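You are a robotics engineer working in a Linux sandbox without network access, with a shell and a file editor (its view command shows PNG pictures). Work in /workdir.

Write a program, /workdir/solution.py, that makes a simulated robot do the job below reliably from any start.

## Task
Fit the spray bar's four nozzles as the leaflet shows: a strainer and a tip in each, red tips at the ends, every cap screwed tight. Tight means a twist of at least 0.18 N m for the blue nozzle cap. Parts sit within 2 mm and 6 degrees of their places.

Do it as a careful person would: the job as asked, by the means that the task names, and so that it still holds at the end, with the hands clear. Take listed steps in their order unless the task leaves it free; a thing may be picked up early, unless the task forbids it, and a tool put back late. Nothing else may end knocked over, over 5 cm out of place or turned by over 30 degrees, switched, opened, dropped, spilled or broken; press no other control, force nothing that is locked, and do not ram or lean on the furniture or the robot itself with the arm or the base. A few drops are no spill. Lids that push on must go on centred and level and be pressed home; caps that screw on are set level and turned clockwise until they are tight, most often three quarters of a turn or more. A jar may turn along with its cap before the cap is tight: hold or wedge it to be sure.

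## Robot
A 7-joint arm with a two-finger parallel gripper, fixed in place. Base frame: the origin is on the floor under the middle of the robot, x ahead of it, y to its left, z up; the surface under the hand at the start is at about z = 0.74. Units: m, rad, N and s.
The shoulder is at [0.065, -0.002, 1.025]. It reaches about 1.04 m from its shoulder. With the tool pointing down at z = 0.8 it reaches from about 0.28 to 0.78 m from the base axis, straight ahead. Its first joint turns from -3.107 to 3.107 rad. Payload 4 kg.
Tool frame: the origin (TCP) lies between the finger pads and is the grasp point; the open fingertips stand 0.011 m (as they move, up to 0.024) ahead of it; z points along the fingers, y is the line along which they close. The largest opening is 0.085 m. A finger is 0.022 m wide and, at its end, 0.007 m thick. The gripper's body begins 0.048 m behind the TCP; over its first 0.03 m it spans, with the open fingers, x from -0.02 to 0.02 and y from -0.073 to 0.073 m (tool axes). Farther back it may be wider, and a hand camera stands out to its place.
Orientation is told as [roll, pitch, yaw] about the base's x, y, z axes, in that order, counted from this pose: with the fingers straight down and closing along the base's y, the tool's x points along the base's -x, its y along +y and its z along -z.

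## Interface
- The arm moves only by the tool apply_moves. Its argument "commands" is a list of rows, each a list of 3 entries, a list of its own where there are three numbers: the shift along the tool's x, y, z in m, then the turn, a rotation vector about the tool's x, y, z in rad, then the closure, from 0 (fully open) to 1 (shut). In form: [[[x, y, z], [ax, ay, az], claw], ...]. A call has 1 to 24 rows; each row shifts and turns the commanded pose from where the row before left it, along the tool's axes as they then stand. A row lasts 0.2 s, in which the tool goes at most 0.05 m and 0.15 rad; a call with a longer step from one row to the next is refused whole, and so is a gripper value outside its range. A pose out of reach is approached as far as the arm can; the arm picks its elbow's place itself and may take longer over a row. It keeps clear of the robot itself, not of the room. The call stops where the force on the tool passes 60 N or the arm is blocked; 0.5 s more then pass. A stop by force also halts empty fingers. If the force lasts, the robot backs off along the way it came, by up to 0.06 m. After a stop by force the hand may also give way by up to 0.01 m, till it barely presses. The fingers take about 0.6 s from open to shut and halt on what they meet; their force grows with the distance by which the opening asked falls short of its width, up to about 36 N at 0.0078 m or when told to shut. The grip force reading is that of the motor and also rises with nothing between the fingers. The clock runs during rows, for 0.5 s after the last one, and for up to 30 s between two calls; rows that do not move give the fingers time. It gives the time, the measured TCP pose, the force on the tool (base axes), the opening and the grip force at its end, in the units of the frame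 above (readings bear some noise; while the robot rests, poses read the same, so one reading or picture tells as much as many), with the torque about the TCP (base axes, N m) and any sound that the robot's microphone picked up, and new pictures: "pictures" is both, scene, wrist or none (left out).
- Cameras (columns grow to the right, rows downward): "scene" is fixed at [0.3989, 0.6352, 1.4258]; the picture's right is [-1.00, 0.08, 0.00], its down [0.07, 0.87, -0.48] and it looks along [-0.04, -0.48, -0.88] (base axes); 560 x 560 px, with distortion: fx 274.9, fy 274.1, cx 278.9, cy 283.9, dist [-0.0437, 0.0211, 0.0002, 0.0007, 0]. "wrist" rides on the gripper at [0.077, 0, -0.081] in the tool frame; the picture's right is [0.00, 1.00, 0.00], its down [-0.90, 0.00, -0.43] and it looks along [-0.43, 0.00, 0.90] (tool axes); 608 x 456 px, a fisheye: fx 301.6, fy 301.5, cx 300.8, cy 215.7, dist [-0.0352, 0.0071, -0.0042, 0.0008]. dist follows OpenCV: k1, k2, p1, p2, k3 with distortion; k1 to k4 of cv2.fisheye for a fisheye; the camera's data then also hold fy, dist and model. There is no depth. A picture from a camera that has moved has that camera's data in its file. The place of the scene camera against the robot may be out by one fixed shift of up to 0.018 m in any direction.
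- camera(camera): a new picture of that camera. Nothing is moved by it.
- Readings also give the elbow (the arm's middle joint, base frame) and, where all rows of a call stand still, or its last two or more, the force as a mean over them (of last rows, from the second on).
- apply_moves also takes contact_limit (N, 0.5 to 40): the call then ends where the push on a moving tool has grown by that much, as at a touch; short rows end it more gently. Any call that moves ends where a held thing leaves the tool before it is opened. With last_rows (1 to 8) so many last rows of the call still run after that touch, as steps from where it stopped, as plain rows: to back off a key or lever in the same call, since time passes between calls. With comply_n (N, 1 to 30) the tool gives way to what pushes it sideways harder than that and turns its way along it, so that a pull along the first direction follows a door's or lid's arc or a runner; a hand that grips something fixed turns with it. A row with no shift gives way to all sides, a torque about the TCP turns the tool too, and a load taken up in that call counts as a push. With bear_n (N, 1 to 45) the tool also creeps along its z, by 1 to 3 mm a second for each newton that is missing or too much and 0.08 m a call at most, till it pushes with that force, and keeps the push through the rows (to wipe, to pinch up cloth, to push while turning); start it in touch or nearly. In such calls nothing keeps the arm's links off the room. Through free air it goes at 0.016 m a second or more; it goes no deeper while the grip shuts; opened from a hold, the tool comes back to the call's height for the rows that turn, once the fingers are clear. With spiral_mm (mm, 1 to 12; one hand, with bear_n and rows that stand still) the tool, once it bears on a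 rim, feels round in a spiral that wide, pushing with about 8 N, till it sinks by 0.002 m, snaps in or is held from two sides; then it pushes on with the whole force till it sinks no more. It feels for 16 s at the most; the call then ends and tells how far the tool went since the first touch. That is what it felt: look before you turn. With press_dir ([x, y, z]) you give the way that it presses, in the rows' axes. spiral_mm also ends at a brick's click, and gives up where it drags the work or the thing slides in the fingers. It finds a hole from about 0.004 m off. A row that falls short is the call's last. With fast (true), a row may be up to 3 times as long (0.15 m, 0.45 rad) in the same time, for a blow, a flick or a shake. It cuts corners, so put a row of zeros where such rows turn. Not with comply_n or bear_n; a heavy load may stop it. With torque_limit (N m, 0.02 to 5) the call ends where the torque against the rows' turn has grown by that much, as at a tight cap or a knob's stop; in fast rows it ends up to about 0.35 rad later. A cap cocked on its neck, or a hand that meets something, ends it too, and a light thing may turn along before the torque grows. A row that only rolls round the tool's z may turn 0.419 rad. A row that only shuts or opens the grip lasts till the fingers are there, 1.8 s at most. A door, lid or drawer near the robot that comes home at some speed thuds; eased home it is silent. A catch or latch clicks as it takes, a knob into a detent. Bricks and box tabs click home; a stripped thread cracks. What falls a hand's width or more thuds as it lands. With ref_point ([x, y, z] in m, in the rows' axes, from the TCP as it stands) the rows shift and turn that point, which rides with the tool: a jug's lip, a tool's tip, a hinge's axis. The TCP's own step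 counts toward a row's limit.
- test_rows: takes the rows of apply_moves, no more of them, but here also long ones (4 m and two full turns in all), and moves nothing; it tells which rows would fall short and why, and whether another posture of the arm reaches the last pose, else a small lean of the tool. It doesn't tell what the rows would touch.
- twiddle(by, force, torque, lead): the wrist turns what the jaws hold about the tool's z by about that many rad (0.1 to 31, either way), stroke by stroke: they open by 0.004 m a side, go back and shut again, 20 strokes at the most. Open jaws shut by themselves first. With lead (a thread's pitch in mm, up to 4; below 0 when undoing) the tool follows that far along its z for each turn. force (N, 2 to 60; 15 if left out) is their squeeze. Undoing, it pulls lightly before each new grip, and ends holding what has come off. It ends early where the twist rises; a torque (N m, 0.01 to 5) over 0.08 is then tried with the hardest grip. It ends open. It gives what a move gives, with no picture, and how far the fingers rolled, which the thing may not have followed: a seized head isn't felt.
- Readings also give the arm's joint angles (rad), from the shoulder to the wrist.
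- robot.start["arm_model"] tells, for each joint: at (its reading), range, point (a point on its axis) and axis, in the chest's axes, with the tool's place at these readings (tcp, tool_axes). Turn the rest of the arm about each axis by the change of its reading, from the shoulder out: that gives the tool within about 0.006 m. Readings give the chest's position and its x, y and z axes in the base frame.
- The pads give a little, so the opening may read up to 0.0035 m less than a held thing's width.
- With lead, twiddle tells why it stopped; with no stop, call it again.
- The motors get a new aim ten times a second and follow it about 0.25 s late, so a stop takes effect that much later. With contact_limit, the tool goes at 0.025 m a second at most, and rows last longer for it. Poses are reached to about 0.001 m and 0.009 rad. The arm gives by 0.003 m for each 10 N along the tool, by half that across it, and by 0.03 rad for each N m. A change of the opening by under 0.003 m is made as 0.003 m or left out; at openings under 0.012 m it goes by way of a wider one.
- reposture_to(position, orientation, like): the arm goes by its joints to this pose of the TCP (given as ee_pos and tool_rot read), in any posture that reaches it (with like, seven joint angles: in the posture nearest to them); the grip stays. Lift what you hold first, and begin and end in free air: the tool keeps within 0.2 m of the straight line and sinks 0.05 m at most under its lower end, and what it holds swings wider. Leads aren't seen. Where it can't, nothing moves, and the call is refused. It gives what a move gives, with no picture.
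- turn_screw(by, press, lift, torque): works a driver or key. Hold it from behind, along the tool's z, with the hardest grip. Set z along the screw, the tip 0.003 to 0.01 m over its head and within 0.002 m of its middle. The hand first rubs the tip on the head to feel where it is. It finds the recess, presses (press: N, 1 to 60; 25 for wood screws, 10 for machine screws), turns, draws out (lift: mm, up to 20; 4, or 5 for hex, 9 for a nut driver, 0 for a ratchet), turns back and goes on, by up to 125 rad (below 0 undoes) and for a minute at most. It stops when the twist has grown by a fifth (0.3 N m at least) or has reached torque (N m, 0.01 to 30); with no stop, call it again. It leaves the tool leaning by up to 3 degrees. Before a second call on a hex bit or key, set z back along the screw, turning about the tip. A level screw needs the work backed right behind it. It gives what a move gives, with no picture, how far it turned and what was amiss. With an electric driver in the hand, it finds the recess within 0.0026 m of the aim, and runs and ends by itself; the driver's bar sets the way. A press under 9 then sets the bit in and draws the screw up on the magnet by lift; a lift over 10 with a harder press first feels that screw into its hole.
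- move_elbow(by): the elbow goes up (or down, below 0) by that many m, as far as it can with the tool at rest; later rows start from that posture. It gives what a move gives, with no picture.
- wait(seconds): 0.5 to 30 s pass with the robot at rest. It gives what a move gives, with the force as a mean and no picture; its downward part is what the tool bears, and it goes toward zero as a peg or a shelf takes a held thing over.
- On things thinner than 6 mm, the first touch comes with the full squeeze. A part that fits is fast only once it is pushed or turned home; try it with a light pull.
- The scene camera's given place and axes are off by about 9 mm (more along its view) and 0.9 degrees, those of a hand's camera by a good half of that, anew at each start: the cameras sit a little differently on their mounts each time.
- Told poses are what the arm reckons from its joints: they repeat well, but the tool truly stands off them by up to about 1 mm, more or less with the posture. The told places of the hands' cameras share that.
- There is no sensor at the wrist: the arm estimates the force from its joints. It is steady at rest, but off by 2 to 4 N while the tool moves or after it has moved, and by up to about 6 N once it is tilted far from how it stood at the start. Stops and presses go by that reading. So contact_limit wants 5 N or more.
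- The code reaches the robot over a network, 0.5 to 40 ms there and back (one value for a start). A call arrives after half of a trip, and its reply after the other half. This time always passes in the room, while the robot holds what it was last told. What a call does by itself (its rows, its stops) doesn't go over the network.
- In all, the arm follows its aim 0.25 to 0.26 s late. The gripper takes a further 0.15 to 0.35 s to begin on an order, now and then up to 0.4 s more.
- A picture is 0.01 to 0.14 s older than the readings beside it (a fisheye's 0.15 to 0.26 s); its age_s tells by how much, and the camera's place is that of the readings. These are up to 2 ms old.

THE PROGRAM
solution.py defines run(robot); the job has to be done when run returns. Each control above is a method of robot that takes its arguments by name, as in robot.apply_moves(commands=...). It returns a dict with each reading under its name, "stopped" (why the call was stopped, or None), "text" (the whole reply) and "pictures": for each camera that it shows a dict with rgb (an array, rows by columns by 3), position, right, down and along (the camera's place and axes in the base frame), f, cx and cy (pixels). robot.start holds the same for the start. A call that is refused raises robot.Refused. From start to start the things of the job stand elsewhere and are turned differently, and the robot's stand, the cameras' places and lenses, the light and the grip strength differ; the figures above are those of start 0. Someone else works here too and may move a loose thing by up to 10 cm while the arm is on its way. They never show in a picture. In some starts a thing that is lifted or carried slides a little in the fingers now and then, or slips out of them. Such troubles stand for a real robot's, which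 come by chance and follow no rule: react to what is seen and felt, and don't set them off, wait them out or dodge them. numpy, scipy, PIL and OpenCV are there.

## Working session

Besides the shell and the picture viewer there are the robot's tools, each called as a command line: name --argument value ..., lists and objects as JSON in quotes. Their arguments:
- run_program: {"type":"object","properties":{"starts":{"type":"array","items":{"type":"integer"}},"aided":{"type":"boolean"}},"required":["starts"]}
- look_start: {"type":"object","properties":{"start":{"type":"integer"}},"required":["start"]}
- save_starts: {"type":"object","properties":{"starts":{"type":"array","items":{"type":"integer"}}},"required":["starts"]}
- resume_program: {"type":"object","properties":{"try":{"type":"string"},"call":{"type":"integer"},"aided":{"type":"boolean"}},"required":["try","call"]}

Start 0 reads:
clock: 0.0
ee_pos: [0.216, 0.4259, 1.0399]
tool_rot: [-0.002, 0.0, 0.002]
wrist_force: [0.0, 0.0, 0.0]
torque: [0.0, 0.0, 0.0]
width: 0.0851
grasp_force: 0.1
joint angles: [1.204, 0.358, -0.017, 1.436, 0.007, 1.347, 1.92]
elbow: [0.1179, 0.136, 1.419]
chest position: [-0.0, -0.0003, 1.0247]
chest axes: [[1.0, 0.0, 0.0], [0.0, 1.0, 0.0], [0.0, 0.0, 1.0]]
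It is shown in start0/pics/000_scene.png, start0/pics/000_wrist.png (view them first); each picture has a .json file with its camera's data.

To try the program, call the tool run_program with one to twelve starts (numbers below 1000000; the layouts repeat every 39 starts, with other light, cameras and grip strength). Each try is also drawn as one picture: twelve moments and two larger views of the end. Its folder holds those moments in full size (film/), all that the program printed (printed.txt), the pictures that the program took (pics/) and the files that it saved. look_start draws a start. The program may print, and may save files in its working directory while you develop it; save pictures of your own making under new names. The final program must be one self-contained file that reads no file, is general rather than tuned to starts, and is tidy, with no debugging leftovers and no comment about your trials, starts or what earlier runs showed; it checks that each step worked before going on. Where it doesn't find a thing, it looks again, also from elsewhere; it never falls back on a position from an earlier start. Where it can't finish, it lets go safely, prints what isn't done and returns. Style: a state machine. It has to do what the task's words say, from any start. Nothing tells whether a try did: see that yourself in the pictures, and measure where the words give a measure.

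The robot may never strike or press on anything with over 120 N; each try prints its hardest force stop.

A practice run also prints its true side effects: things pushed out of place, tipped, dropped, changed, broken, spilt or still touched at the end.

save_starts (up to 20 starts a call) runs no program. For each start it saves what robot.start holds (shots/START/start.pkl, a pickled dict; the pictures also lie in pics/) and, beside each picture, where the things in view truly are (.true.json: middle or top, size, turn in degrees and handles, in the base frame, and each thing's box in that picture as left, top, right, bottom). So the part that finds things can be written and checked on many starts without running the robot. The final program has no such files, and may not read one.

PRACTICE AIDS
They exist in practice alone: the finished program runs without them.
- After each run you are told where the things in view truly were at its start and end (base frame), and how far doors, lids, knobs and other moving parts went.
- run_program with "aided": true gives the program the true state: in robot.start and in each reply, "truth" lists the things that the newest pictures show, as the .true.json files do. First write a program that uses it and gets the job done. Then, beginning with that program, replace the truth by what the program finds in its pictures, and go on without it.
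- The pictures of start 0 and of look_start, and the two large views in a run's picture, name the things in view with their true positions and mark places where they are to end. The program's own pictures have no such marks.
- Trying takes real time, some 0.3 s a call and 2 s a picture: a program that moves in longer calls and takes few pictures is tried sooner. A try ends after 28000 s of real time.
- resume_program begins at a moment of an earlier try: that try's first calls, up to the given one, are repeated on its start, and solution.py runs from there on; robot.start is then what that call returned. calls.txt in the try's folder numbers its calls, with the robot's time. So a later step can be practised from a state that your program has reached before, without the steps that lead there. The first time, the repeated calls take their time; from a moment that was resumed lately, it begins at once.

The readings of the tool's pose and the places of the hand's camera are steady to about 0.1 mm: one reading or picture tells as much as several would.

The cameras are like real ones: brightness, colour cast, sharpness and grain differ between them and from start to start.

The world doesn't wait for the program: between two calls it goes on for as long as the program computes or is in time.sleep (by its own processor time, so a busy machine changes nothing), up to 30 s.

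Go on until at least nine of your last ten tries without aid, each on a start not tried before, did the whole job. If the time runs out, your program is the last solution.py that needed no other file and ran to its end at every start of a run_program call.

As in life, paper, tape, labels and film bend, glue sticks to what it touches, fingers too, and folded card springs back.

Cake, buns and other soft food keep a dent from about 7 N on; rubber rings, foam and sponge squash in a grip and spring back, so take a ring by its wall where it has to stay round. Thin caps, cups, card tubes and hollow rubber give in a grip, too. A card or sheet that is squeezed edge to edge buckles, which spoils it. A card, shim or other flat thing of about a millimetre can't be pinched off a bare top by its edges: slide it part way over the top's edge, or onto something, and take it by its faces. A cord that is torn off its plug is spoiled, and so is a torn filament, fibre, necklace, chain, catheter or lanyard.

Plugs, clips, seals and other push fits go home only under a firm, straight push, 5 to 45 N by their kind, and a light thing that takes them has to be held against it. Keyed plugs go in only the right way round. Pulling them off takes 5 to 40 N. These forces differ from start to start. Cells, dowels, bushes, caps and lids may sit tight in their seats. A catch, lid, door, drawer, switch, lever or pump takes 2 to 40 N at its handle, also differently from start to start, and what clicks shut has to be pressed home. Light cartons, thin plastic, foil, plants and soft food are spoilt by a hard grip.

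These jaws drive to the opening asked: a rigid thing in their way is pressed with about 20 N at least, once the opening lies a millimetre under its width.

```bash
cd /workdir; ls -laR . | head -50; cat start0/pics/*.json; nproc; free -g; python3 -c "import numpy, scipy, cv2, PIL; print(numpy.__version__, scipy.__version__, cv2.__version__, PIL.__version__)"; python3 --version
```

```text
.:
total 16
drwxr-xr-x  4 agent agent 4096 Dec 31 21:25 .
drwxr-xr-x 22 root  root  4096 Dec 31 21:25 ..
drwxr-xr-x  2 agent agent 4096 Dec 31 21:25 pics
drwxr-xr-x  3 agent agent 4096 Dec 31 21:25 start0

./pics:
total 8
drwxr-xr-x 2 agent agent 4096 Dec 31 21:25 .
drwxr-xr-x 4 agent agent 4096 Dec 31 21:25 ..

./start0:
total 12
drwxr-xr-x 3 agent agent 4096 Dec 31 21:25 .
drwxr-xr-x 4 agent agent 4096 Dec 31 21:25 ..
drwxr-xr-x 2 agent agent 4096 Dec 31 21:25 pics

./start0/pics:
total 828
drwxr-xr-x 2 agent agent   4096 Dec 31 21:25 .
drwxr-xr-x 3 agent agent   4096 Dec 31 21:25 ..
-rw-r--r-- 1 agent agent    273 Jan  1  1970 000_scene.json
-rw-r--r-- 1 agent agent 453129 Jan  1  1970 000_scene.png
-rw-r--r-- 1 agent agent    271 Jan  1  1970 000_wrist.json
-rw-r--r-- 1 agent agent 374133 Jan  1  1970 000_wrist.png
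{"position": [0.3989, 0.6352, 1.4258], "right": [-0.997, 0.0776, 0.0], "down": [0.068, 0.8734, -0.4823], "along": [-0.0374, -0.4808, -0.876], "f": 274.9, "cx": 278.9, "cy": 283.9, "fy": 274.1, "dist": [-0.0437, 0.0211, 0.0002, 0.0007, 0], "model": "radial", "age_s": 0.039}{"position": [0.1388, 0.4267, 1.121], "right": [0.0007, 1.0, -0.0012], "down": [0.903, -0.0001, 0.4296], "along": [0.4296, -0.0015, -0.903], "f": 301.6, "cx": 300.8, "cy": 215.7, "fy": 301.5, "dist": [-0.0352, 0.0071, -0.0042, 0.0008], "model": "fisheye", "age_s": 0.228}2
               total        used        free      shared  buff/cache   available
Mem:               3           0           3           0           0           3
Swap:              0           0           0
2.3.5 1.16.1 4.12.0 12.3.0
Python 3.13.15
```

View /workdir/start0/pics/000_scene.png

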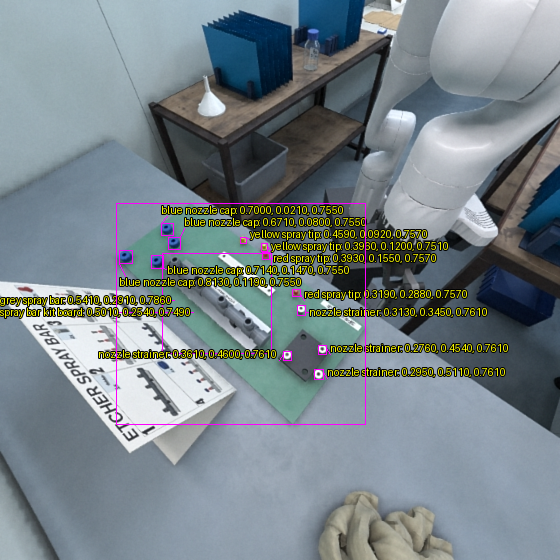

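View /workdir/start0/pics/000_wrist.png

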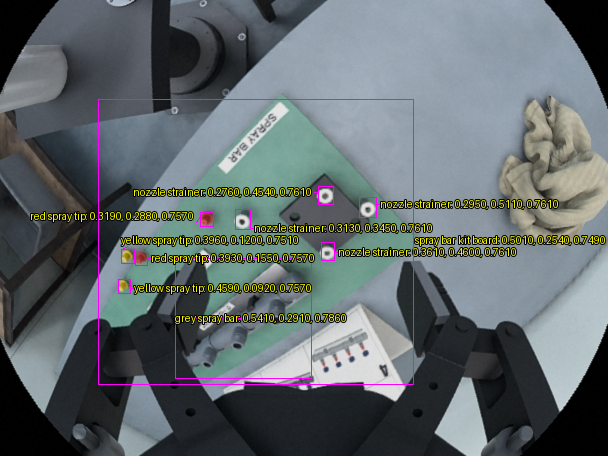

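save_starts --starts '[0,1,2,3,4,5,6,7,8,9,10,11,12,13,14,15,16,17,18,19]'

```text
shots/0: start.pkl, pics/000_scene.true.json, pics/000_wrist.true.json
shots/1: start.pkl, pics/000_scene.true.json, pics/000_wrist.true.json
shots/2: start.pkl, pics/000_scene.true.json, pics/000_wrist.true.json
shots/3: start.pkl, pics/000_scene.true.json, pics/000_wrist.true.json
shots/4: start.pkl, pics/000_scene.true.json, pics/000_wrist.true.json
shots/5: start.pkl, pics/000_scene.true.json, pics/000_wrist.true.json
shots/6: start.pkl, pics/000_scene.true.json, pics/000_wrist.true.json
shots/7: start.pkl, pics/000_scene.true.json, pics/000_wrist.true.json
shots/8: start.pkl, pics/000_scene.true.json, pics/000_wrist.true.json
shots/9: start.pkl, pics/000_scene.true.json, pics/000_wrist.true.json
shots/10: start.pkl, pics/000_scene.true.json, pics/000_wrist.true.json
shots/11: start.pkl, pics/000_scene.true.json, pics/000_wrist.true.json
shots/12: start.pkl, pics/000_scene.true.json, pics/000_wrist.true.json
shots/13: start.pkl, pics/000_scene.true.json, pics/000_wrist.true.json
shots/14: start.pkl, pics/000_scene.true.json, pics/000_wrist.true.json
shots/15: start.pkl, pics/000_scene.true.json, pics/000_wrist.true.json
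shots/16: start.pkl, pics/000_scene.true.json, pics/000_wrist.true.json
shots/17: start.pkl, pics/000_scene.true.json, pics/000_wrist.true.json
shots/18: start.pkl, pics/000_scene.true.json, pics/000_wrist.true.json
shots/19: start.pkl, pics/000_scene.true.json, pics/000_wrist.true.json
```

look_start --start 1

```text
clock: 0.0
ee_pos: [0.4581, 0.3008, 1.0593]
tool_rot: [0.0, 0.0, -0.001]
wrist_force: [0.0, 0.0, 0.0]
torque: [0.0, 0.0, 0.0]
width: 0.0852
grasp_force: 0.2
joint angles: [0.548, 0.468, -0.162, 1.213, 0.073, 1.468, 2.438]
elbow: [0.2241, 0.0939, 1.401]
chest position: [0.0001, 0.0, 1.025]
chest axes: [[1.0, 0.0, 0.0], [0.0, 1.0, 0.0], [0.0, 0.0, 1.0]]
pictures: runs/002_start1/pics/000_scene.png, runs/002_start1/pics/000_wrist.png
```

```bash
cd /workdir; ls shots/0 shots/0/pics; cat shots/0/pics/000_scene.true.json; echo; cat shots/0/pics/000_wrist.true.json; python3 -c "
import pickle
d=pickle.load(open('shots/0/start.pkl','rb'))
for k,v in d.items():
    if k=='pictures':
        for c,p in v.items():
            print(c,{a:(b if a!='rgb' else b.shape) for a,b in p.items()})
    else: print(k,':',v)
"
```

```text
shots/0:
pics
start.pkl

shots/0/pics:
000_scene.json
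000_scene.png
000_scene.true.json
000_wrist.json
000_wrist.png
000_wrist.true.json
{"time_s": 0.0, "things": [{"name": "grey spray bar", "centre": [0.541, 0.291, 0.786], "size": [0.379, 0.08, 0.08], "yaw": -46.0, "tilt": 0, "foot_top_z": [0.746, 0.826], "box": [162, 253, 271, 353]}, {"name": "nozzle strainer", "centre": [0.276, 0.454, 0.761], "size": [0.02, 0.02, 0.031], "yaw": -46.0, "tilt": 0, "foot_top_z": [0.746, 0.777], "box": [318, 345, 326, 354]}, {"name": "red spray tip", "centre": [0.319, 0.288, 0.757], "size": [0.02, 0.02, 0.023], "yaw": -35.0, "tilt": 0, "foot_top_z": [0.746, 0.769], "box": [292, 289, 300, 296]}, {"name": "nozzle strainer", "centre": [0.295, 0.511, 0.761], "size": [0.02, 0.02, 0.031], "yaw": -83.0, "tilt": 0, "foot_top_z": [0.746, 0.777], "box": [314, 369, 323, 379]}, {"name": "yellow spray tip", "centre": [0.396, 0.12, 0.751], "size": [0.02, 0.02, 0.023], "yaw": -167.0, "tilt": 0, "foot_top_z": [0.74, 0.763], "box": [261, 243, 267, 251]}, {"name": "nozzle strainer", "centre": [0.313, 0.345, 0.761], "size": [0.02, 0.02, 0.031], "yaw": -83.0, "tilt": 0, "foot_top_z": [0.746, 0.777], "box": [297, 305, 305, 315]}, {"name": "yellow spray tip", "centre": [0.459, 0.092, 0.757], "size": [0.02, 0.02, 0.023], "yaw": 16.0, "tilt": 0, "foot_top_z": [0.746, 0.769], "box": [240, 237, 246, 243]}, {"name": "nozzle strainer", "centre": [0.361, 0.46, 0.761], "size": [0.02, 0.02, 0.031], "yaw": -46.0, "tilt": 0, "foot_top_z": [0.746, 0.777], "box": [283, 351, 291, 360]}, {"name": "red spray tip", "centre": [0.393, 0.155, 0.757], "size": [0.02, 0.02, 0.023], "yaw": -37.0, "tilt": 0, "foot_top_z": [0.746, 0.769], "box": [262, 252, 269, 259]}, {"name": "blue nozzle cap", "centre": [0.671, 0.08, 0.755], "size": [0.032, 0.032, 0.019], "yaw": 72.0, "tilt": 0, "foot_top_z":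 [0.746, 0.765], "box": [168, 237, 180, 249]}, {"name": "blue nozzle cap", "centre": [0.7, 0.021, 0.755], "size": [0.032, 0.032, 0.019], "yaw": -46.0, "tilt": 0, "foot_top_z": [0.746, 0.765], "box": [161, 223, 173, 235]}, {"name": "blue nozzle cap", "centre": [0.714, 0.147, 0.755], "size": [0.032, 0.032, 0.019], "yaw": -13.0, "tilt": 0, "foot_top_z": [0.746, 0.765], "box": [151, 255, 163, 268]}, {"name": "blue nozzle cap", "centre": [0.813, 0.119, 0.755], "size": [0.032, 0.032, 0.019], "yaw": 43.0, "tilt": 0, "foot_top_z": [0.746, 0.765], "box": [119, 250, 132, 263]}, {"name": "spray bar kit board", "centre": [0.501, 0.254, 0.749], "size": [0.7, 0.3, 0.018], "yaw": -46.0, "tilt": 0, "foot_top_z": [0.74, 0.758], "box": [116, 203, 365, 424]}]}
{"time_s": 0.0, "things": [{"name": "grey spray bar", "centre": [0.541, 0.291, 0.786], "size": [0.379, 0.08, 0.08], "yaw": -46.0, "tilt": 0, "foot_top_z": [0.746, 0.826], "box": [175, 258, 311, 378]}, {"name": "nozzle strainer", "centre": [0.276, 0.454, 0.761], "size": [0.02, 0.02, 0.031], "yaw": -46.0, "tilt": 0, "foot_top_z": [0.746, 0.777], "box": [318, 186, 333, 204]}, {"name": "red spray tip", "centre": [0.319, 0.288, 0.757], "size": [0.02, 0.02, 0.023], "yaw": -35.0, "tilt": 0, "foot_top_z": [0.746, 0.769], "box": [200, 212, 213, 226]}, {"name": "nozzle strainer", "centre": [0.295, 0.511, 0.761], "size": [0.02, 0.02, 0.031], "yaw": -83.0, "tilt": 0, "foot_top_z": [0.746, 0.777], "box": [359, 197, 376, 217]}, {"name": "yellow spray tip", "centre": [0.396, 0.12, 0.751], "size": [0.02, 0.02, 0.023], "yaw": -167.0, "tilt": 0, "foot_top_z": [0.74, 0.763], "box": [121, 249, 134, 263]}, {"name": "nozzle strainer", "centre": [0.313, 0.345, 0.761], "size": [0.02, 0.02, 0.031], "yaw": -83.0, "tilt": 0, "foot_top_z": [0.746, 0.777], "box":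 [235, 209, 250, 229]}, {"name": "yellow spray tip", "centre": [0.459, 0.092, 0.757], "size": [0.02, 0.02, 0.023], "yaw": 16.0, "tilt": 0, "foot_top_z": [0.746, 0.769], "box": [118, 279, 130, 293]}, {"name": "nozzle strainer", "centre": [0.361, 0.46, 0.761], "size": [0.02, 0.02, 0.031], "yaw": -46.0, "tilt": 0, "foot_top_z": [0.746, 0.777], "box": [321, 242, 334, 260]}, {"name": "red spray tip", "centre": [0.393, 0.155, 0.757], "size": [0.02, 0.02, 0.023], "yaw": -37.0, "tilt": 0, "foot_top_z": [0.746, 0.769], "box": [135, 251, 147, 265]}, {"name": "blue nozzle cap", "centre": [0.671, 0.08, 0.755], "size": [0.032, 0.032, 0.019], "yaw": 72.0, "tilt": 0, "foot_top_z": [0.746, 0.765]}, {"name": "blue nozzle cap", "centre": [0.7, 0.021, 0.755], "size": [0.032, 0.032, 0.019], "yaw": -46.0, "tilt": 0, "foot_top_z": [0.746, 0.765]}, {"name": "blue nozzle cap", "centre": [0.714, 0.147, 0.755], "size": [0.032, 0.032, 0.019], "yaw": -13.0, "tilt": 0, "foot_top_z": [0.746, 0.765]}, {"name": "blue nozzle cap", "centre": [0.813, 0.119, 0.755], "size": [0.032, 0.032, 0.019], "yaw": 43.0, "tilt": 0, "foot_top_z": [0.746, 0.765]}, {"name": "spray bar kit board", "centre": [0.501, 0.254, 0.749], "size": [0.7, 0.3, 0.018], "yaw": -46.0, "tilt": 0, "foot_top_z": [0.74, 0.758], "box": [98, 99, 413, 384]}]}stopped : None
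text : clock: 0.0
ee_pos: [0.216, 0.4259, 1.0399]
tool_rot: [-0.002, 0.0, 0.002]
wrist_force: [0.0, 0.0, 0.0]
torque: [0.0, 0.0, 0.0]
width: 0.0851
grasp_force: 0.1
joint angles: [1.204, 0.358, -0.017, 1.436, 0.007, 1.347, 1.92]
elbow: [0.1179, 0.136, 1.419]
chest position: [-0.0, -0.0003, 1.0247]
chest axes: [[1.0, 0.0, 0.0], [0.0, 1.0, 0.0], [0.0, 0.0, 1.0]]
clock : 0.0
ee_pos : [0.216, 0.4259, 1.0399]
tool_rot : [-0.002, 0.0, 0.002]
wrist_force : [0.0, 0.0, 0.0]
torque : [0.0, 0.0, 0.0]
width : 0.0851
grasp_force : 0.1
joint angles : [1.204, 0.358, -0.017, 1.436, 0.007, 1.347, 1.92]
elbow : [0.1179, 0.136, 1.419]
chest position : [-0.0, -0.0003, 1.0247]
chest axes : [[1.0, 0.0, 0.0], [0.0, 1.0, 0.0], [0.0, 0.0, 1.0]]
scene {'position': array([0.3989, 0.6352, 1.4258]), 'right': array([-0.997 ,  0.0776,  0.    ]), 'down': array([ 0.068 ,  0.8734, -0.4823]), 'along': array([-0.0374, -0.4808, -0.876 ]), 'f': 274.9, 'cx': 278.9, 'cy': 283.9, 'fy': 274.1, 'dist': array([-0.0437,  0.0211,  0.0002,  0.0007,  0.    ]), 'model': 'radial', 'age_s': 0.039, 'rgb': (560, 560, 3)}
wrist {'position': array([0.1388, 0.4267, 1.121 ]), 'right': array([ 7.0e-04,  1.0e+00, -1.2e-03]), 'down': array([ 9.030e-01, -1.000e-04,  4.296e-01]), 'along': array([ 0.4296, -0.0015, -0.903 ]), 'f': 301.6, 'cx': 300.8, 'cy': 215.7, 'fy': 301.5, 'dist': array([-0.0352,  0.0071, -0.0042,  0.0008]), 'model': 'fisheye', 'age_s': 0.228, 'rgb': (456, 608, 3)}
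arm_model : {'at': [1.20515, 0.35814, -0.0171, 1.43623, 0.00628, 1.34809, 1.91986], 'range': [[-3.05433, 3.05433], [-2.19911, 2.19911], [-3.05433, 3.05433], [0.03491, 2.53073], [-3.05433, 3.05433], [-2.04204, 2.04204], [-3.05433, 3.05433]], 'point': [[0.06, 0.0, -0.1284], [0.065, -0.0019, 0.0], [0.0973, 0.0647, 0.197], [0.1177, 0.1357, 0.3941], [0.1811, 0.329, 0.3479], [0.2162, 0.4261, 0.3245], [0.216, 0.426, 0.157]], 'axis': [[0.0, 0.0, 1.0], [-0.9339, 0.3576, 0.0], [-0.1254, -0.3274, -0.9365], [-0.9395, 0.3425, 0.006], [-0.3328, -0.9166, 0.2217], [-0.94, 0.3412, -0.0002], [0.0001, 0.0009, 1.0]], 'slides': [False, False, False, False, False, False, False], 'tcp': [0.216, 0.4259, 0.015], 'tool_axes': [[-1.0, -0.0009, 0.0001], [-0.0009, 1.0, -0.0009], [-0.0001, -0.0009, -1.0]]}
```

View /workdir/runs/002_start1/pics/000_scene.png

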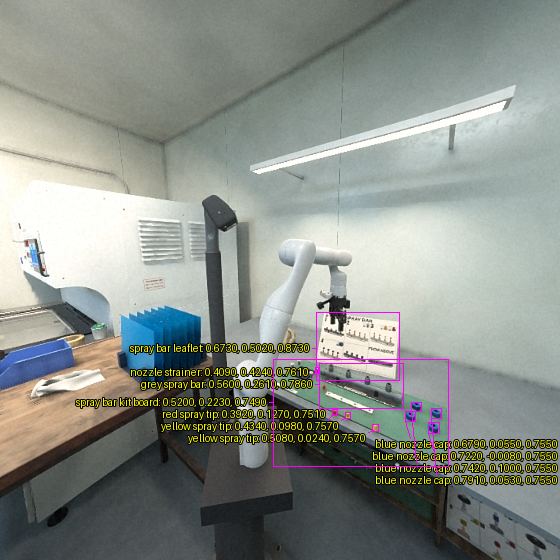

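View /workdir/runs/002_start1/pics/000_wrist.png

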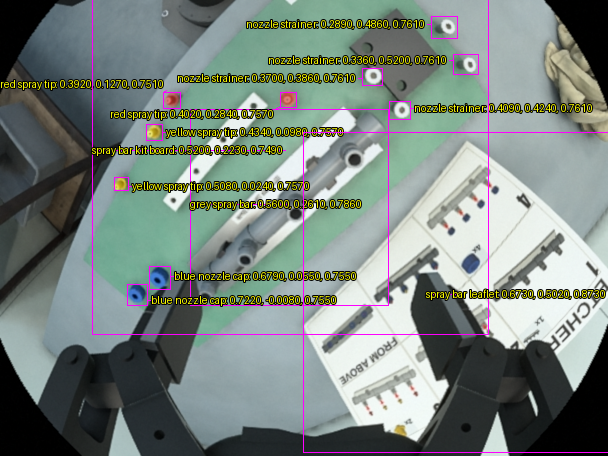

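save_starts --starts '[20,21,22,23,24,25,26,27,28,29,30,31,32,33,34,35,36,37,38]'

```text
shots/20: start.pkl, pics/000_scene.true.json, pics/000_wrist.true.json
shots/21: start.pkl, pics/000_scene.true.json, pics/000_wrist.true.json
shots/22: start.pkl, pics/000_scene.true.json, pics/000_wrist.true.json
shots/23: start.pkl, pics/000_scene.true.json, pics/000_wrist.true.json
shots/24: start.pkl, pics/000_scene.true.json, pics/000_wrist.true.json
shots/25: start.pkl, pics/000_scene.true.json, pics/000_wrist.true.json
shots/26: start.pkl, pics/000_scene.true.json, pics/000_wrist.true.json
shots/27: start.pkl, pics/000_scene.true.json, pics/000_wrist.true.json
shots/28: start.pkl, pics/000_scene.true.json, pics/000_wrist.true.json
shots/29: start.pkl, pics/000_scene.true.json, pics/000_wrist.true.json
shots/30: start.pkl, pics/000_scene.true.json, pics/000_wrist.true.json
shots/31: start.pkl, pics/000_scene.true.json, pics/000_wrist.true.json
shots/32: start.pkl, pics/000_scene.true.json, pics/000_wrist.true.json
shots/33: start.pkl, pics/000_scene.true.json, pics/000_wrist.true.json
shots/34: start.pkl, pics/000_scene.true.json, pics/000_wrist.true.json
shots/35: start.pkl, pics/000_scene.true.json, pics/000_wrist.true.json
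shots/36: start.pkl, pics/000_scene.true.json, pics/000_wrist.true.json
shots/37: start.pkl, pics/000_scene.true.json, pics/000_wrist.true.json
shots/38: start.pkl, pics/000_scene.true.json, pics/000_wrist.true.json
```

```bash
cd /workdir; mkdir -p dev/v; cat > dev/mont.py <<'E'
import pickle,numpy as np,cv2,sys
for cam in ['scene','wrist']:
  for g in range(2):
    ims=[]
    for s in range(g*20,min(39,g*20+20)):
        d=pickle.load(open(f'shots/{s}/start.pkl','rb'))
        im=d[cam]['rgb'] if cam in d else d['pictures'][cam]['rgb']
        im=cv2.resize(im,(400,400 if cam=='scene' else 300),interpolation=cv2.INTER_AREA)[:,:,::-1].copy()
        cv2.putText(im,str(s),(5,25),0,0.8,(0,0,255),2)
        ims.append(im)
    while len(ims)%5: ims.append(ims[0]*0)
    cv2.imwrite(f'dev/v/m_{cam}{g}.png',np.vstack([np.hstack(ims[i:i+5]) for i in range(0,len(ims),5)]))
E
sleep 20; python3 dev/mont.py
```

```text
(no output)
```

View /workdir/dev/v/m_scene0.png

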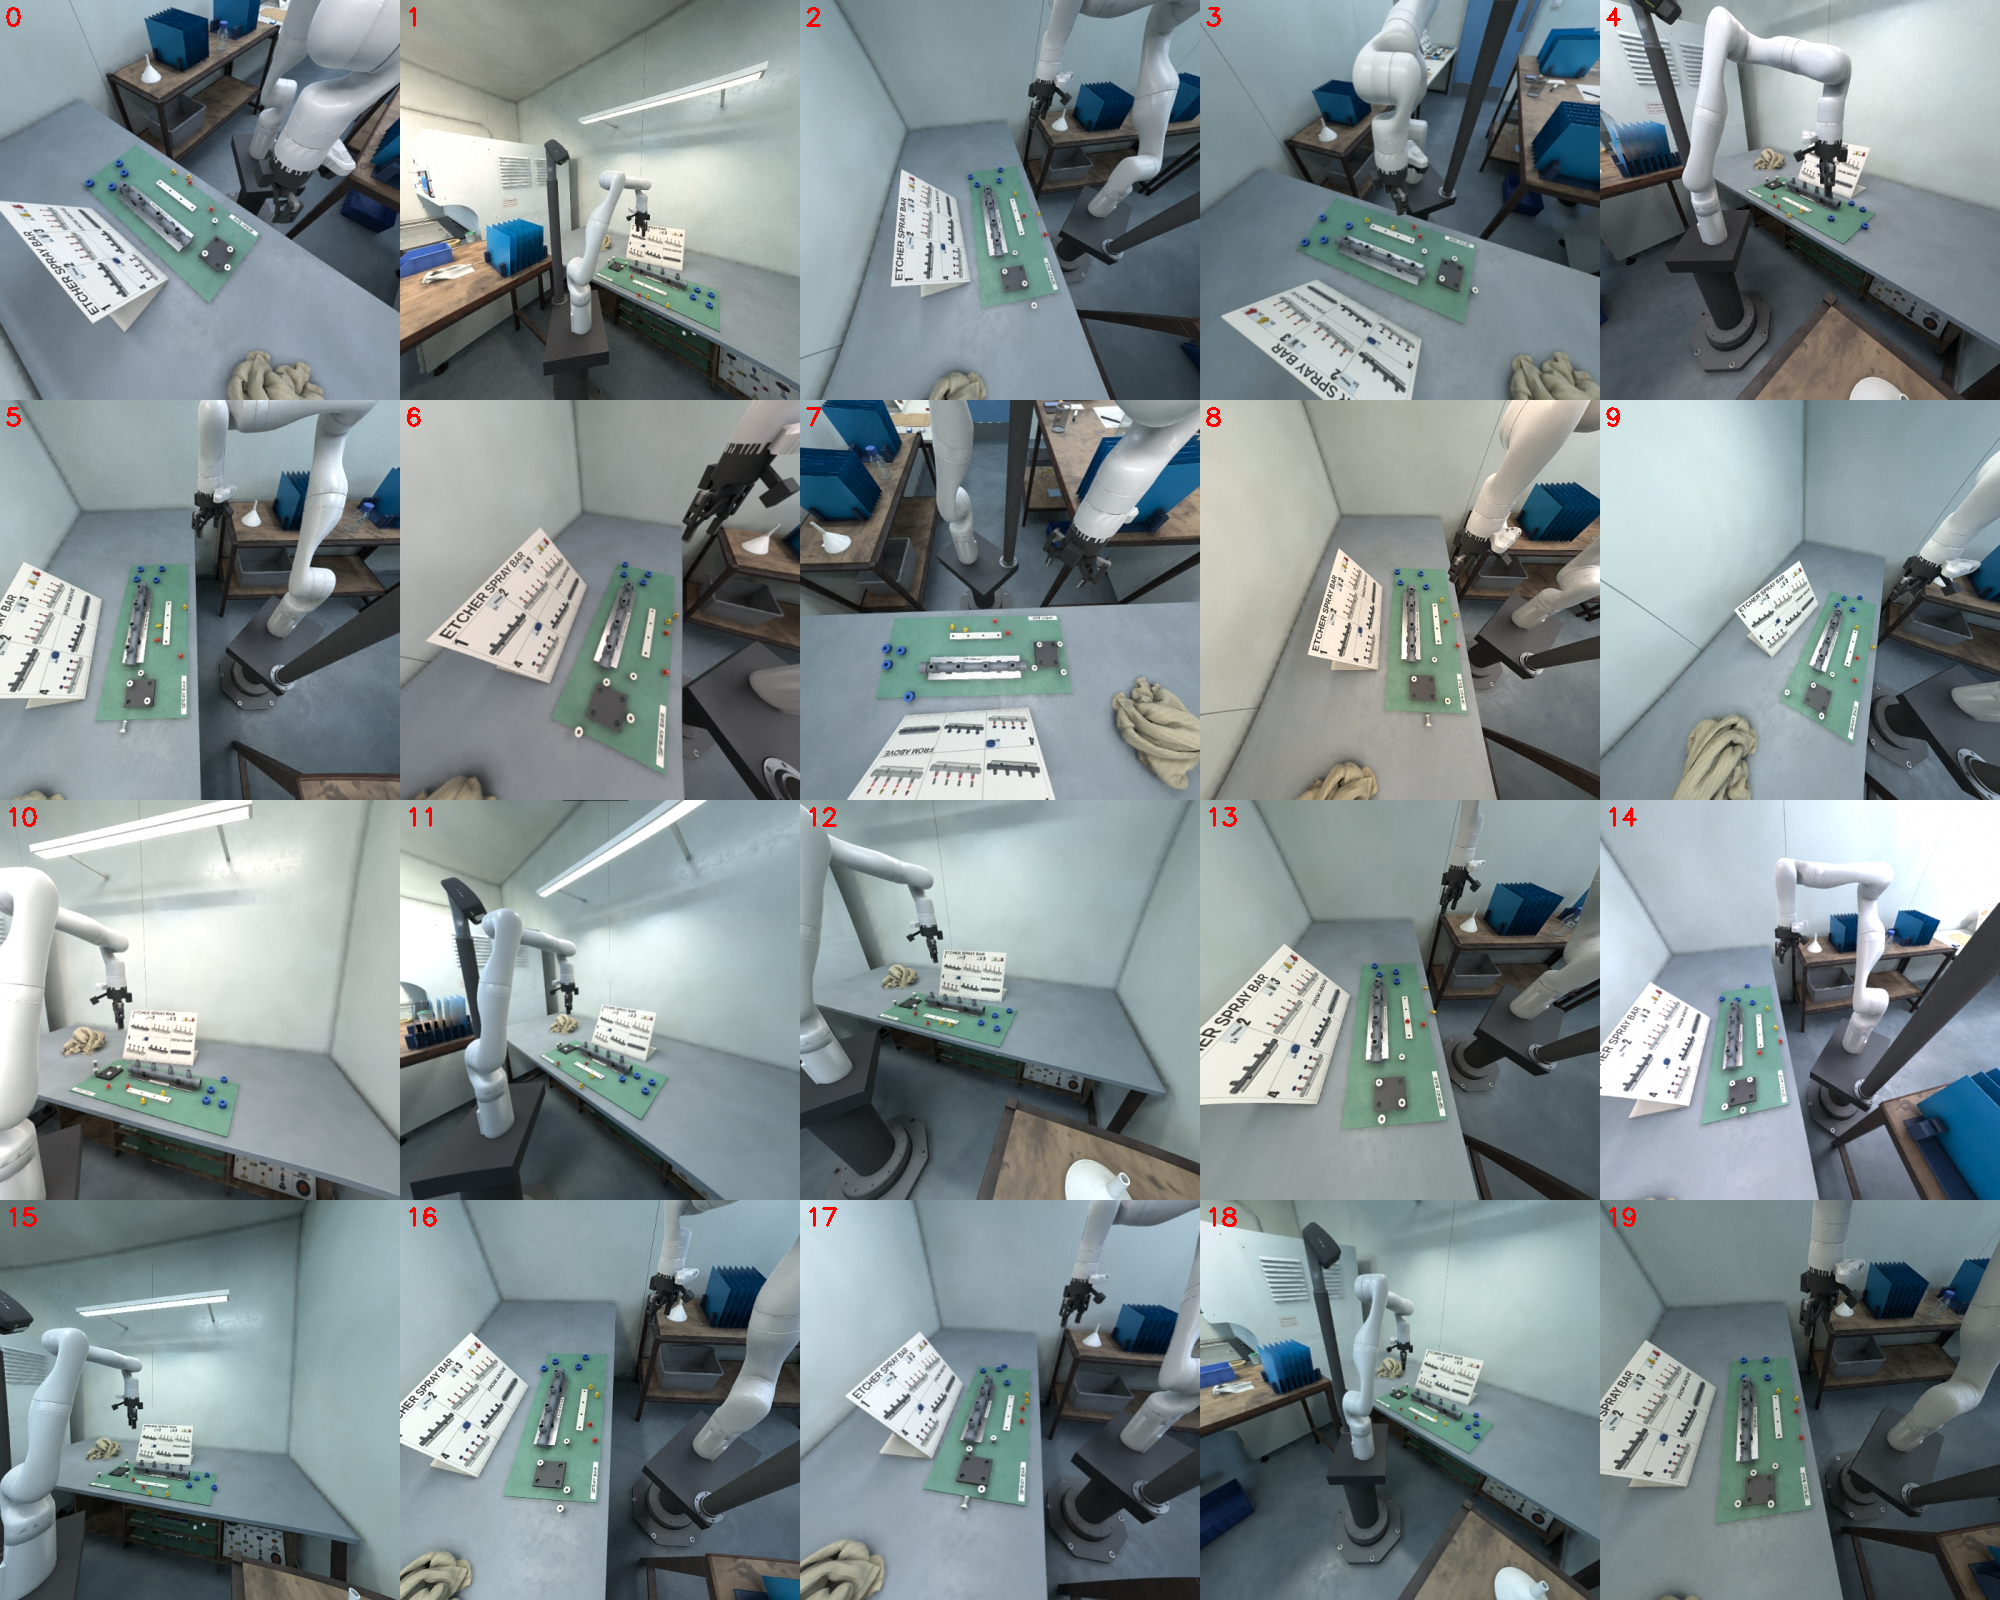

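View /workdir/dev/v/m_wrist0.png

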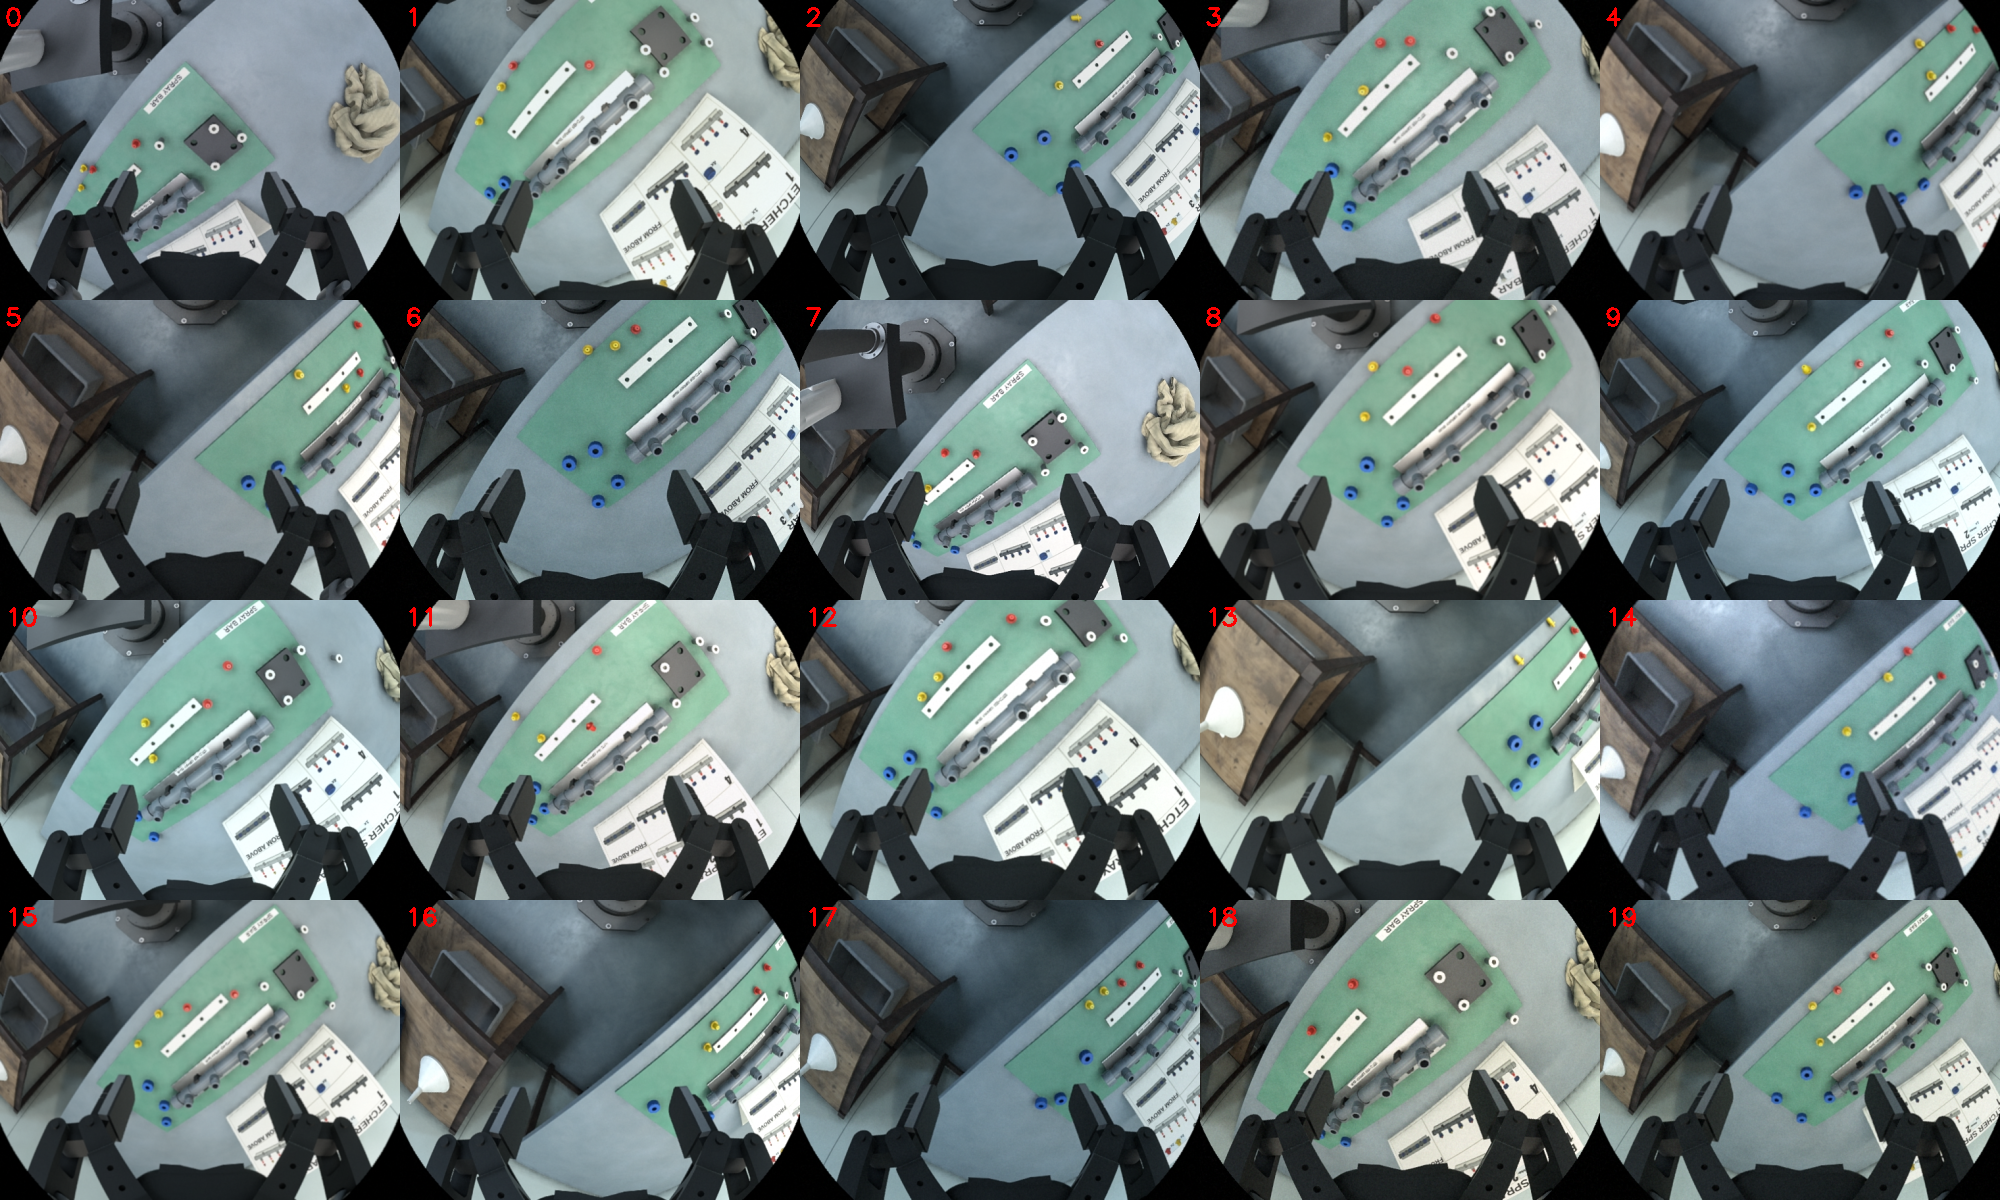

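```bash
cd /workdir; cat > dev/lay.py <<'E'
import pickle,json,numpy as np
for s in range(39):
    d=pickle.load(open(f'shots/{s}/start.pkl','rb'))
    T={}
    for c in ['scene','wrist']:
        for t in json.load(open(f'shots/{s}/pics/000_{c}.true.json'))['things']:
            T[(t['name'],tuple(t['centre']))]=t
    b=[t for t in T.values() if 'board' in t['name']]
    bar=[t for t in T.values() if 'grey' in t['name']]
    lf=[t for t in T.values() if 'leaflet' in t['name']]
    print(s,'ee',d['ee_pos'],'sh',d['arm_model']['point'][1],d['chest position'][2],'board',[(x['centre'],x['yaw'],x['size']) for x in b],'bar',[(x['centre'],x['yaw']) for x in bar],'lf',[(x['centre'],x['yaw'],x['size']) for x in lf], len(T), set(t['name'] for t in T.values())-{'grey spray bar','nozzle strainer','red spray tip','yellow spray tip','blue nozzle cap','spray bar kit board','spray bar leaflet'})
E
python3 dev/lay.py
```

```text
0 ee [0.216, 0.4259, 1.0399] sh [0.065, -0.0019, 0.0] 1.0247 board [([0.501, 0.254, 0.749], -46.0, [0.7, 0.3, 0.018])] bar [([0.541, 0.291, 0.786], -46.0)] lf [] 14 set()
1 ee [0.4581, 0.3008, 1.0593] sh [0.0628, -0.0046, 0.0] 1.025 board [([0.52, 0.223, 0.749], -45.0, [0.7, 0.3, 0.018])] bar [([0.56, 0.261, 0.786], -45.0)] lf [([0.673, 0.502, 0.873], -35.0, [0.42, 0.193, 0.265])] 15 set()
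2 ee [0.4586, 0.0292, 1.0903] sh [0.0562, -0.0038, 0.0] 1.0249 board [] bar [([0.462, 0.36, 0.786], -44.0)] lf [] 13 set()
3 ee [0.2914, 0.3237, 1.0292] sh [0.0643, -0.0032, 0.0] 1.025 board [([0.343, 0.329, 0.749], -45.0, [0.7, 0.3, 0.018])] bar [([0.383, 0.367, 0.786], -45.0)] lf [([0.558, 0.571, 0.873], -48.0, [0.42, 0.193, 0.265])] 15 set()
4 ee [0.4934, -0.0943, 1.0187] sh [0.0618, -0.0051, 0.0] 1.0247 board [] bar [([0.489, 0.331, 0.786], -45.0)] lf [] 11 set()
5 ee [0.4596, 0.0095, 1.02] sh [0.0643, 0.0033, 0.0] 1.0248 board [([0.458, 0.351, 0.749], -45.0, [0.7, 0.3, 0.018])] bar [([0.498, 0.389, 0.786], -45.0)] lf [] 14 set()
6 ee [0.4501, 0.0942, 1.0575] sh [0.0573, -0.0046, 0.0] 1.0248 board [([0.414, 0.258, 0.749], -45.0, [0.7, 0.3, 0.018])] bar [([0.453, 0.296, 0.786], -45.0)] lf [] 14 set()
7 ee [0.0736, 0.4541, 1.0613] sh [0.0654, 0.0001, 0.0] 1.0249 board [([0.363, 0.37, 0.749], -46.0, [0.7, 0.3, 0.018])] bar [([0.404, 0.407, 0.786], -46.0)] lf [] 14 set()
8 ee [0.3447, 0.2718, 1.0507] sh [0.0634, -0.0042, 0.0] 1.0248 board [([0.378, 0.364, 0.749], -45.0, [0.7, 0.3, 0.018])] bar [([0.418, 0.402, 0.786], -45.0)] lf [([0.581, 0.578, 0.873], -42.0, [0.42, 0.193, 0.265])] 15 set()
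9 ee [0.4194, 0.1883, 1.0825] sh [0.0603, -0.0054, 0.0] 1.0247 board [([0.46, 0.349, 0.749], -46.0, [0.7, 0.3, 0.018])] bar [([0.501, 0.386, 0.786], -46.0)] lf [] 14 set()
10 ee [0.3245, 0.3249, 1.0555] sh [0.0642, -0.0034, 0.0] 1.0249 board [([0.455, 0.291, 0.749], -47.0, [0.7, 0.3, 0.018])] bar [([0.496, 0.327, 0.786], -47.0)] lf [([0.581, 0.597, 0.873], -38.0, [0.42, 0.193, 0.265])] 15 set()
11 ee [0.2937, 0.3539, 1.0694] sh [0.0644, -0.0031, 0.0] 1.0247 board [([0.426, 0.326, 0.749], -44.0, [0.7, 0.3, 0.018])] bar [([0.465, 0.364, 0.786], -44.0)] lf [([0.623, 0.55, 0.873], -42.0, [0.42, 0.193, 0.265])] 15 set()
12 ee [0.4876, 0.2396, 1.0444] sh [0.0621, -0.0049, 0.0] 1.0248 board [([0.504, 0.211, 0.749], -45.0, [0.7, 0.3, 0.018])] bar [([0.545, 0.249, 0.786], -45.0)] lf [([0.719, 0.407, 0.873], -38.0, [0.42, 0.193, 0.265])] 15 set()
13 ee [0.5449, -0.0441, 1.009] sh [0.062, -0.005, 0.0] 1.0249 board [] bar [([0.5, 0.461, 0.786], -44.0)] lf [] 14 {'funnel'}
14 ee [0.4555, -0.0631, 1.0431] sh [0.0647, 0.0025, 0.0] 1.0249 board [([0.52, 0.223, 0.749], -45.0, [0.7, 0.3, 0.018])] bar [([0.56, 0.261, 0.786], -45.0)] lf [] 14 set()
15 ee [0.3795, 0.2598, 1.1028] sh [0.0628, -0.0046, 0.0] 1.025 board [([0.52, 0.294, 0.749], -45.0, [0.7, 0.3, 0.018])] bar [([0.56, 0.332, 0.786], -45.0)] lf [] 14 set()
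16 ee [0.4457, -0.1136, 1.0384] sh [0.0612, -0.0052, 0.0] 1.0247 board [] bar [([0.571, 0.316, 0.786], -45.0)] lf [] 13 set()
17 ee [0.4673, -0.0357, 1.048] sh [0.0645, 0.0029, 0.0] 1.0248 board [] bar [([0.534, 0.366, 0.786], -45.0)] lf [] 13 set()
18 ee [0.258, 0.4243, 1.0112] sh [0.0648, -0.0024, 0.0] 1.0249 board [([0.414, 0.329, 0.749], -45.0, [0.7, 0.3, 0.018])] bar [([0.454, 0.367, 0.786], -45.0)] lf [([0.578, 0.595, 0.873], -39.0, [0.42, 0.193, 0.265])] 14 set()
19 ee [0.4557, 0.0623, 1.1061] sh [0.0571, -0.0045, 0.0] 1.0248 board [([0.555, 0.258, 0.749], -45.0, [0.7, 0.3, 0.018])] bar [([0.595, 0.296, 0.786], -45.0)] lf [] 14 set()
20 ee [0.447, 0.1084, 1.1104] sh [0.0575, -0.0047, 0.0] 1.0249 board [] bar [([0.454, 0.437, 0.786], -45.0)] lf [] 13 set()
21 ee [0.3638, 0.296, 1.0524] sh [0.0634, -0.0042, 0.0] 1.0246 board [([0.392, 0.404, 0.749], -44.0, [0.7, 0.3, 0.018])] bar [([0.431, 0.443, 0.786], -44.0)] lf [] 14 set()
22 ee [0.1911, 0.4182, 1.0626] sh [0.0651, -0.0017, 0.0] 1.025 board [([0.414, 0.329, 0.749], -45.0, [0.7, 0.3, 0.018])] bar [([0.453, 0.367, 0.786], -45.0)] lf [] 14 set()
23 ee [0.5385, 0.0723, 1.0097] sh [0.058, -0.005, 0.0] 1.0249 board [([0.439, 0.304, 0.749], -45.0, [0.7, 0.3, 0.018])] bar [([0.479, 0.342, 0.786], -45.0)] lf [] 14 set()
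24 ee [0.4394, 0.1347, 1.0966] sh [0.0577, -0.0049, 0.0] 1.0246 board [([0.378, 0.299, 0.749], -43.0, [0.7, 0.3, 0.018])] bar [([0.416, 0.338, 0.786], -43.0)] lf [] 14 set()
25 ee [0.2008, 0.4137, 1.087] sh [0.0651, -0.0018, 0.0] 1.0249 board [([0.396, 0.331, 0.749], -47.0, [0.7, 0.3, 0.018])] bar [([0.437, 0.368, 0.786], -47.0)] lf [] 14 set()
26 ee [0.1639, 0.4297, 1.0484] sh [0.0651, -0.0016, 0.0] 1.025 board [([0.477, 0.34, 0.749], -45.0, [0.7, 0.3, 0.018])] bar [([0.514, 0.356, 0.786], -46.0)] lf [] 15 {'blue resist-coated plate'}
27 ee [0.1708, 0.4269, 1.0017] sh [0.0651, -0.0016, 0.0] 1.0249 board [([0.421, 0.308, 0.749], -44.0, [0.7, 0.3, 0.018])] bar [([0.46, 0.346, 0.786], -44.0)] lf [] 14 set()
28 ee [0.1933, 0.4175, 1.0094] sh [0.0651, -0.0017, 0.0] 1.0247 board [([0.493, 0.382, 0.749], -43.0, [0.7, 0.3, 0.018])] bar [([0.532, 0.421, 0.786], -43.0)] lf [] 14 set()
29 ee [0.1493, 0.4348, 1.0374] sh [0.0652, -0.0014, 0.0] 1.0248 board [([0.414, 0.306, 0.749], -46.0, [0.7, 0.3, 0.018])] bar [([0.455, 0.343, 0.786], -46.0)] lf [] 14 set()
30 ee [0.4571, 0.2932, 1.0194] sh [0.0625, -0.0048, 0.0] 1.0247 board [([0.449, 0.294, 0.749], -45.0, [0.7, 0.3, 0.018])] bar [([0.489, 0.331, 0.786], -45.0)] lf [([0.648, 0.523, 0.873], -56.0, [0.42, 0.193, 0.265])] 15 set()
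31 ee [0.4931, 0.0113, 1.0734] sh [0.0568, -0.0044, 0.0] 1.0247 board [] bar [([0.41, 0.349, 0.786], -44.0)] lf [] 13 set()
32 ee [0.223, 0.4022, 1.0064] sh [0.0649, -0.0021, 0.0] 1.0248 board [([0.448, 0.3, 0.749], -45.0, [0.7, 0.3, 0.018])] bar [([0.488, 0.338, 0.786], -45.0)] lf [] 14 set()
33 ee [0.5233, 0.0533, 1.0014] sh [0.0577, -0.0048, 0.0] 1.0248 board [([0.503, 0.238, 0.749], -43.0, [0.7, 0.3, 0.018])] bar [([0.542, 0.277, 0.786], -43.0)] lf [] 14 set()
34 ee [0.3501, 0.2979, 1.0908] sh [0.0637, -0.0039, 0.0] 1.0251 board [([0.413, 0.4, 0.749], -45.0, [0.7, 0.3, 0.018])] bar [([0.453, 0.438, 0.786], -45.0)] lf [] 14 set()
35 ee [0.321, 0.3287, 1.0215] sh [0.0641, -0.0034, 0.0] 1.0248 board [([0.416, 0.337, 0.749], -46.0, [0.7, 0.3, 0.018])] bar [([0.457, 0.374, 0.786], -46.0)] lf [([0.605, 0.587, 0.873], -36.0, [0.42, 0.193, 0.265])] 15 set()
36 ee [0.0257, 0.4181, 1.1026] sh [0.0654, 0.0004, 0.0] 1.0247 board [] bar [([0.383, 0.508, 0.786], -45.0)] lf [] 13 set()
37 ee [0.4581, -0.0433, 1.0563] sh [0.0646, 0.0027, 0.0] 1.0248 board [] bar [([0.487, 0.366, 0.786], -53.0)] lf [] 13 set()
38 ee [0.4248, -0.026, 1.0926] sh [0.0646, -0.0028, 0.0] 1.0248 board [] bar [([0.47, 0.29, 0.786], -45.0)] lf [] 13 set()
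```

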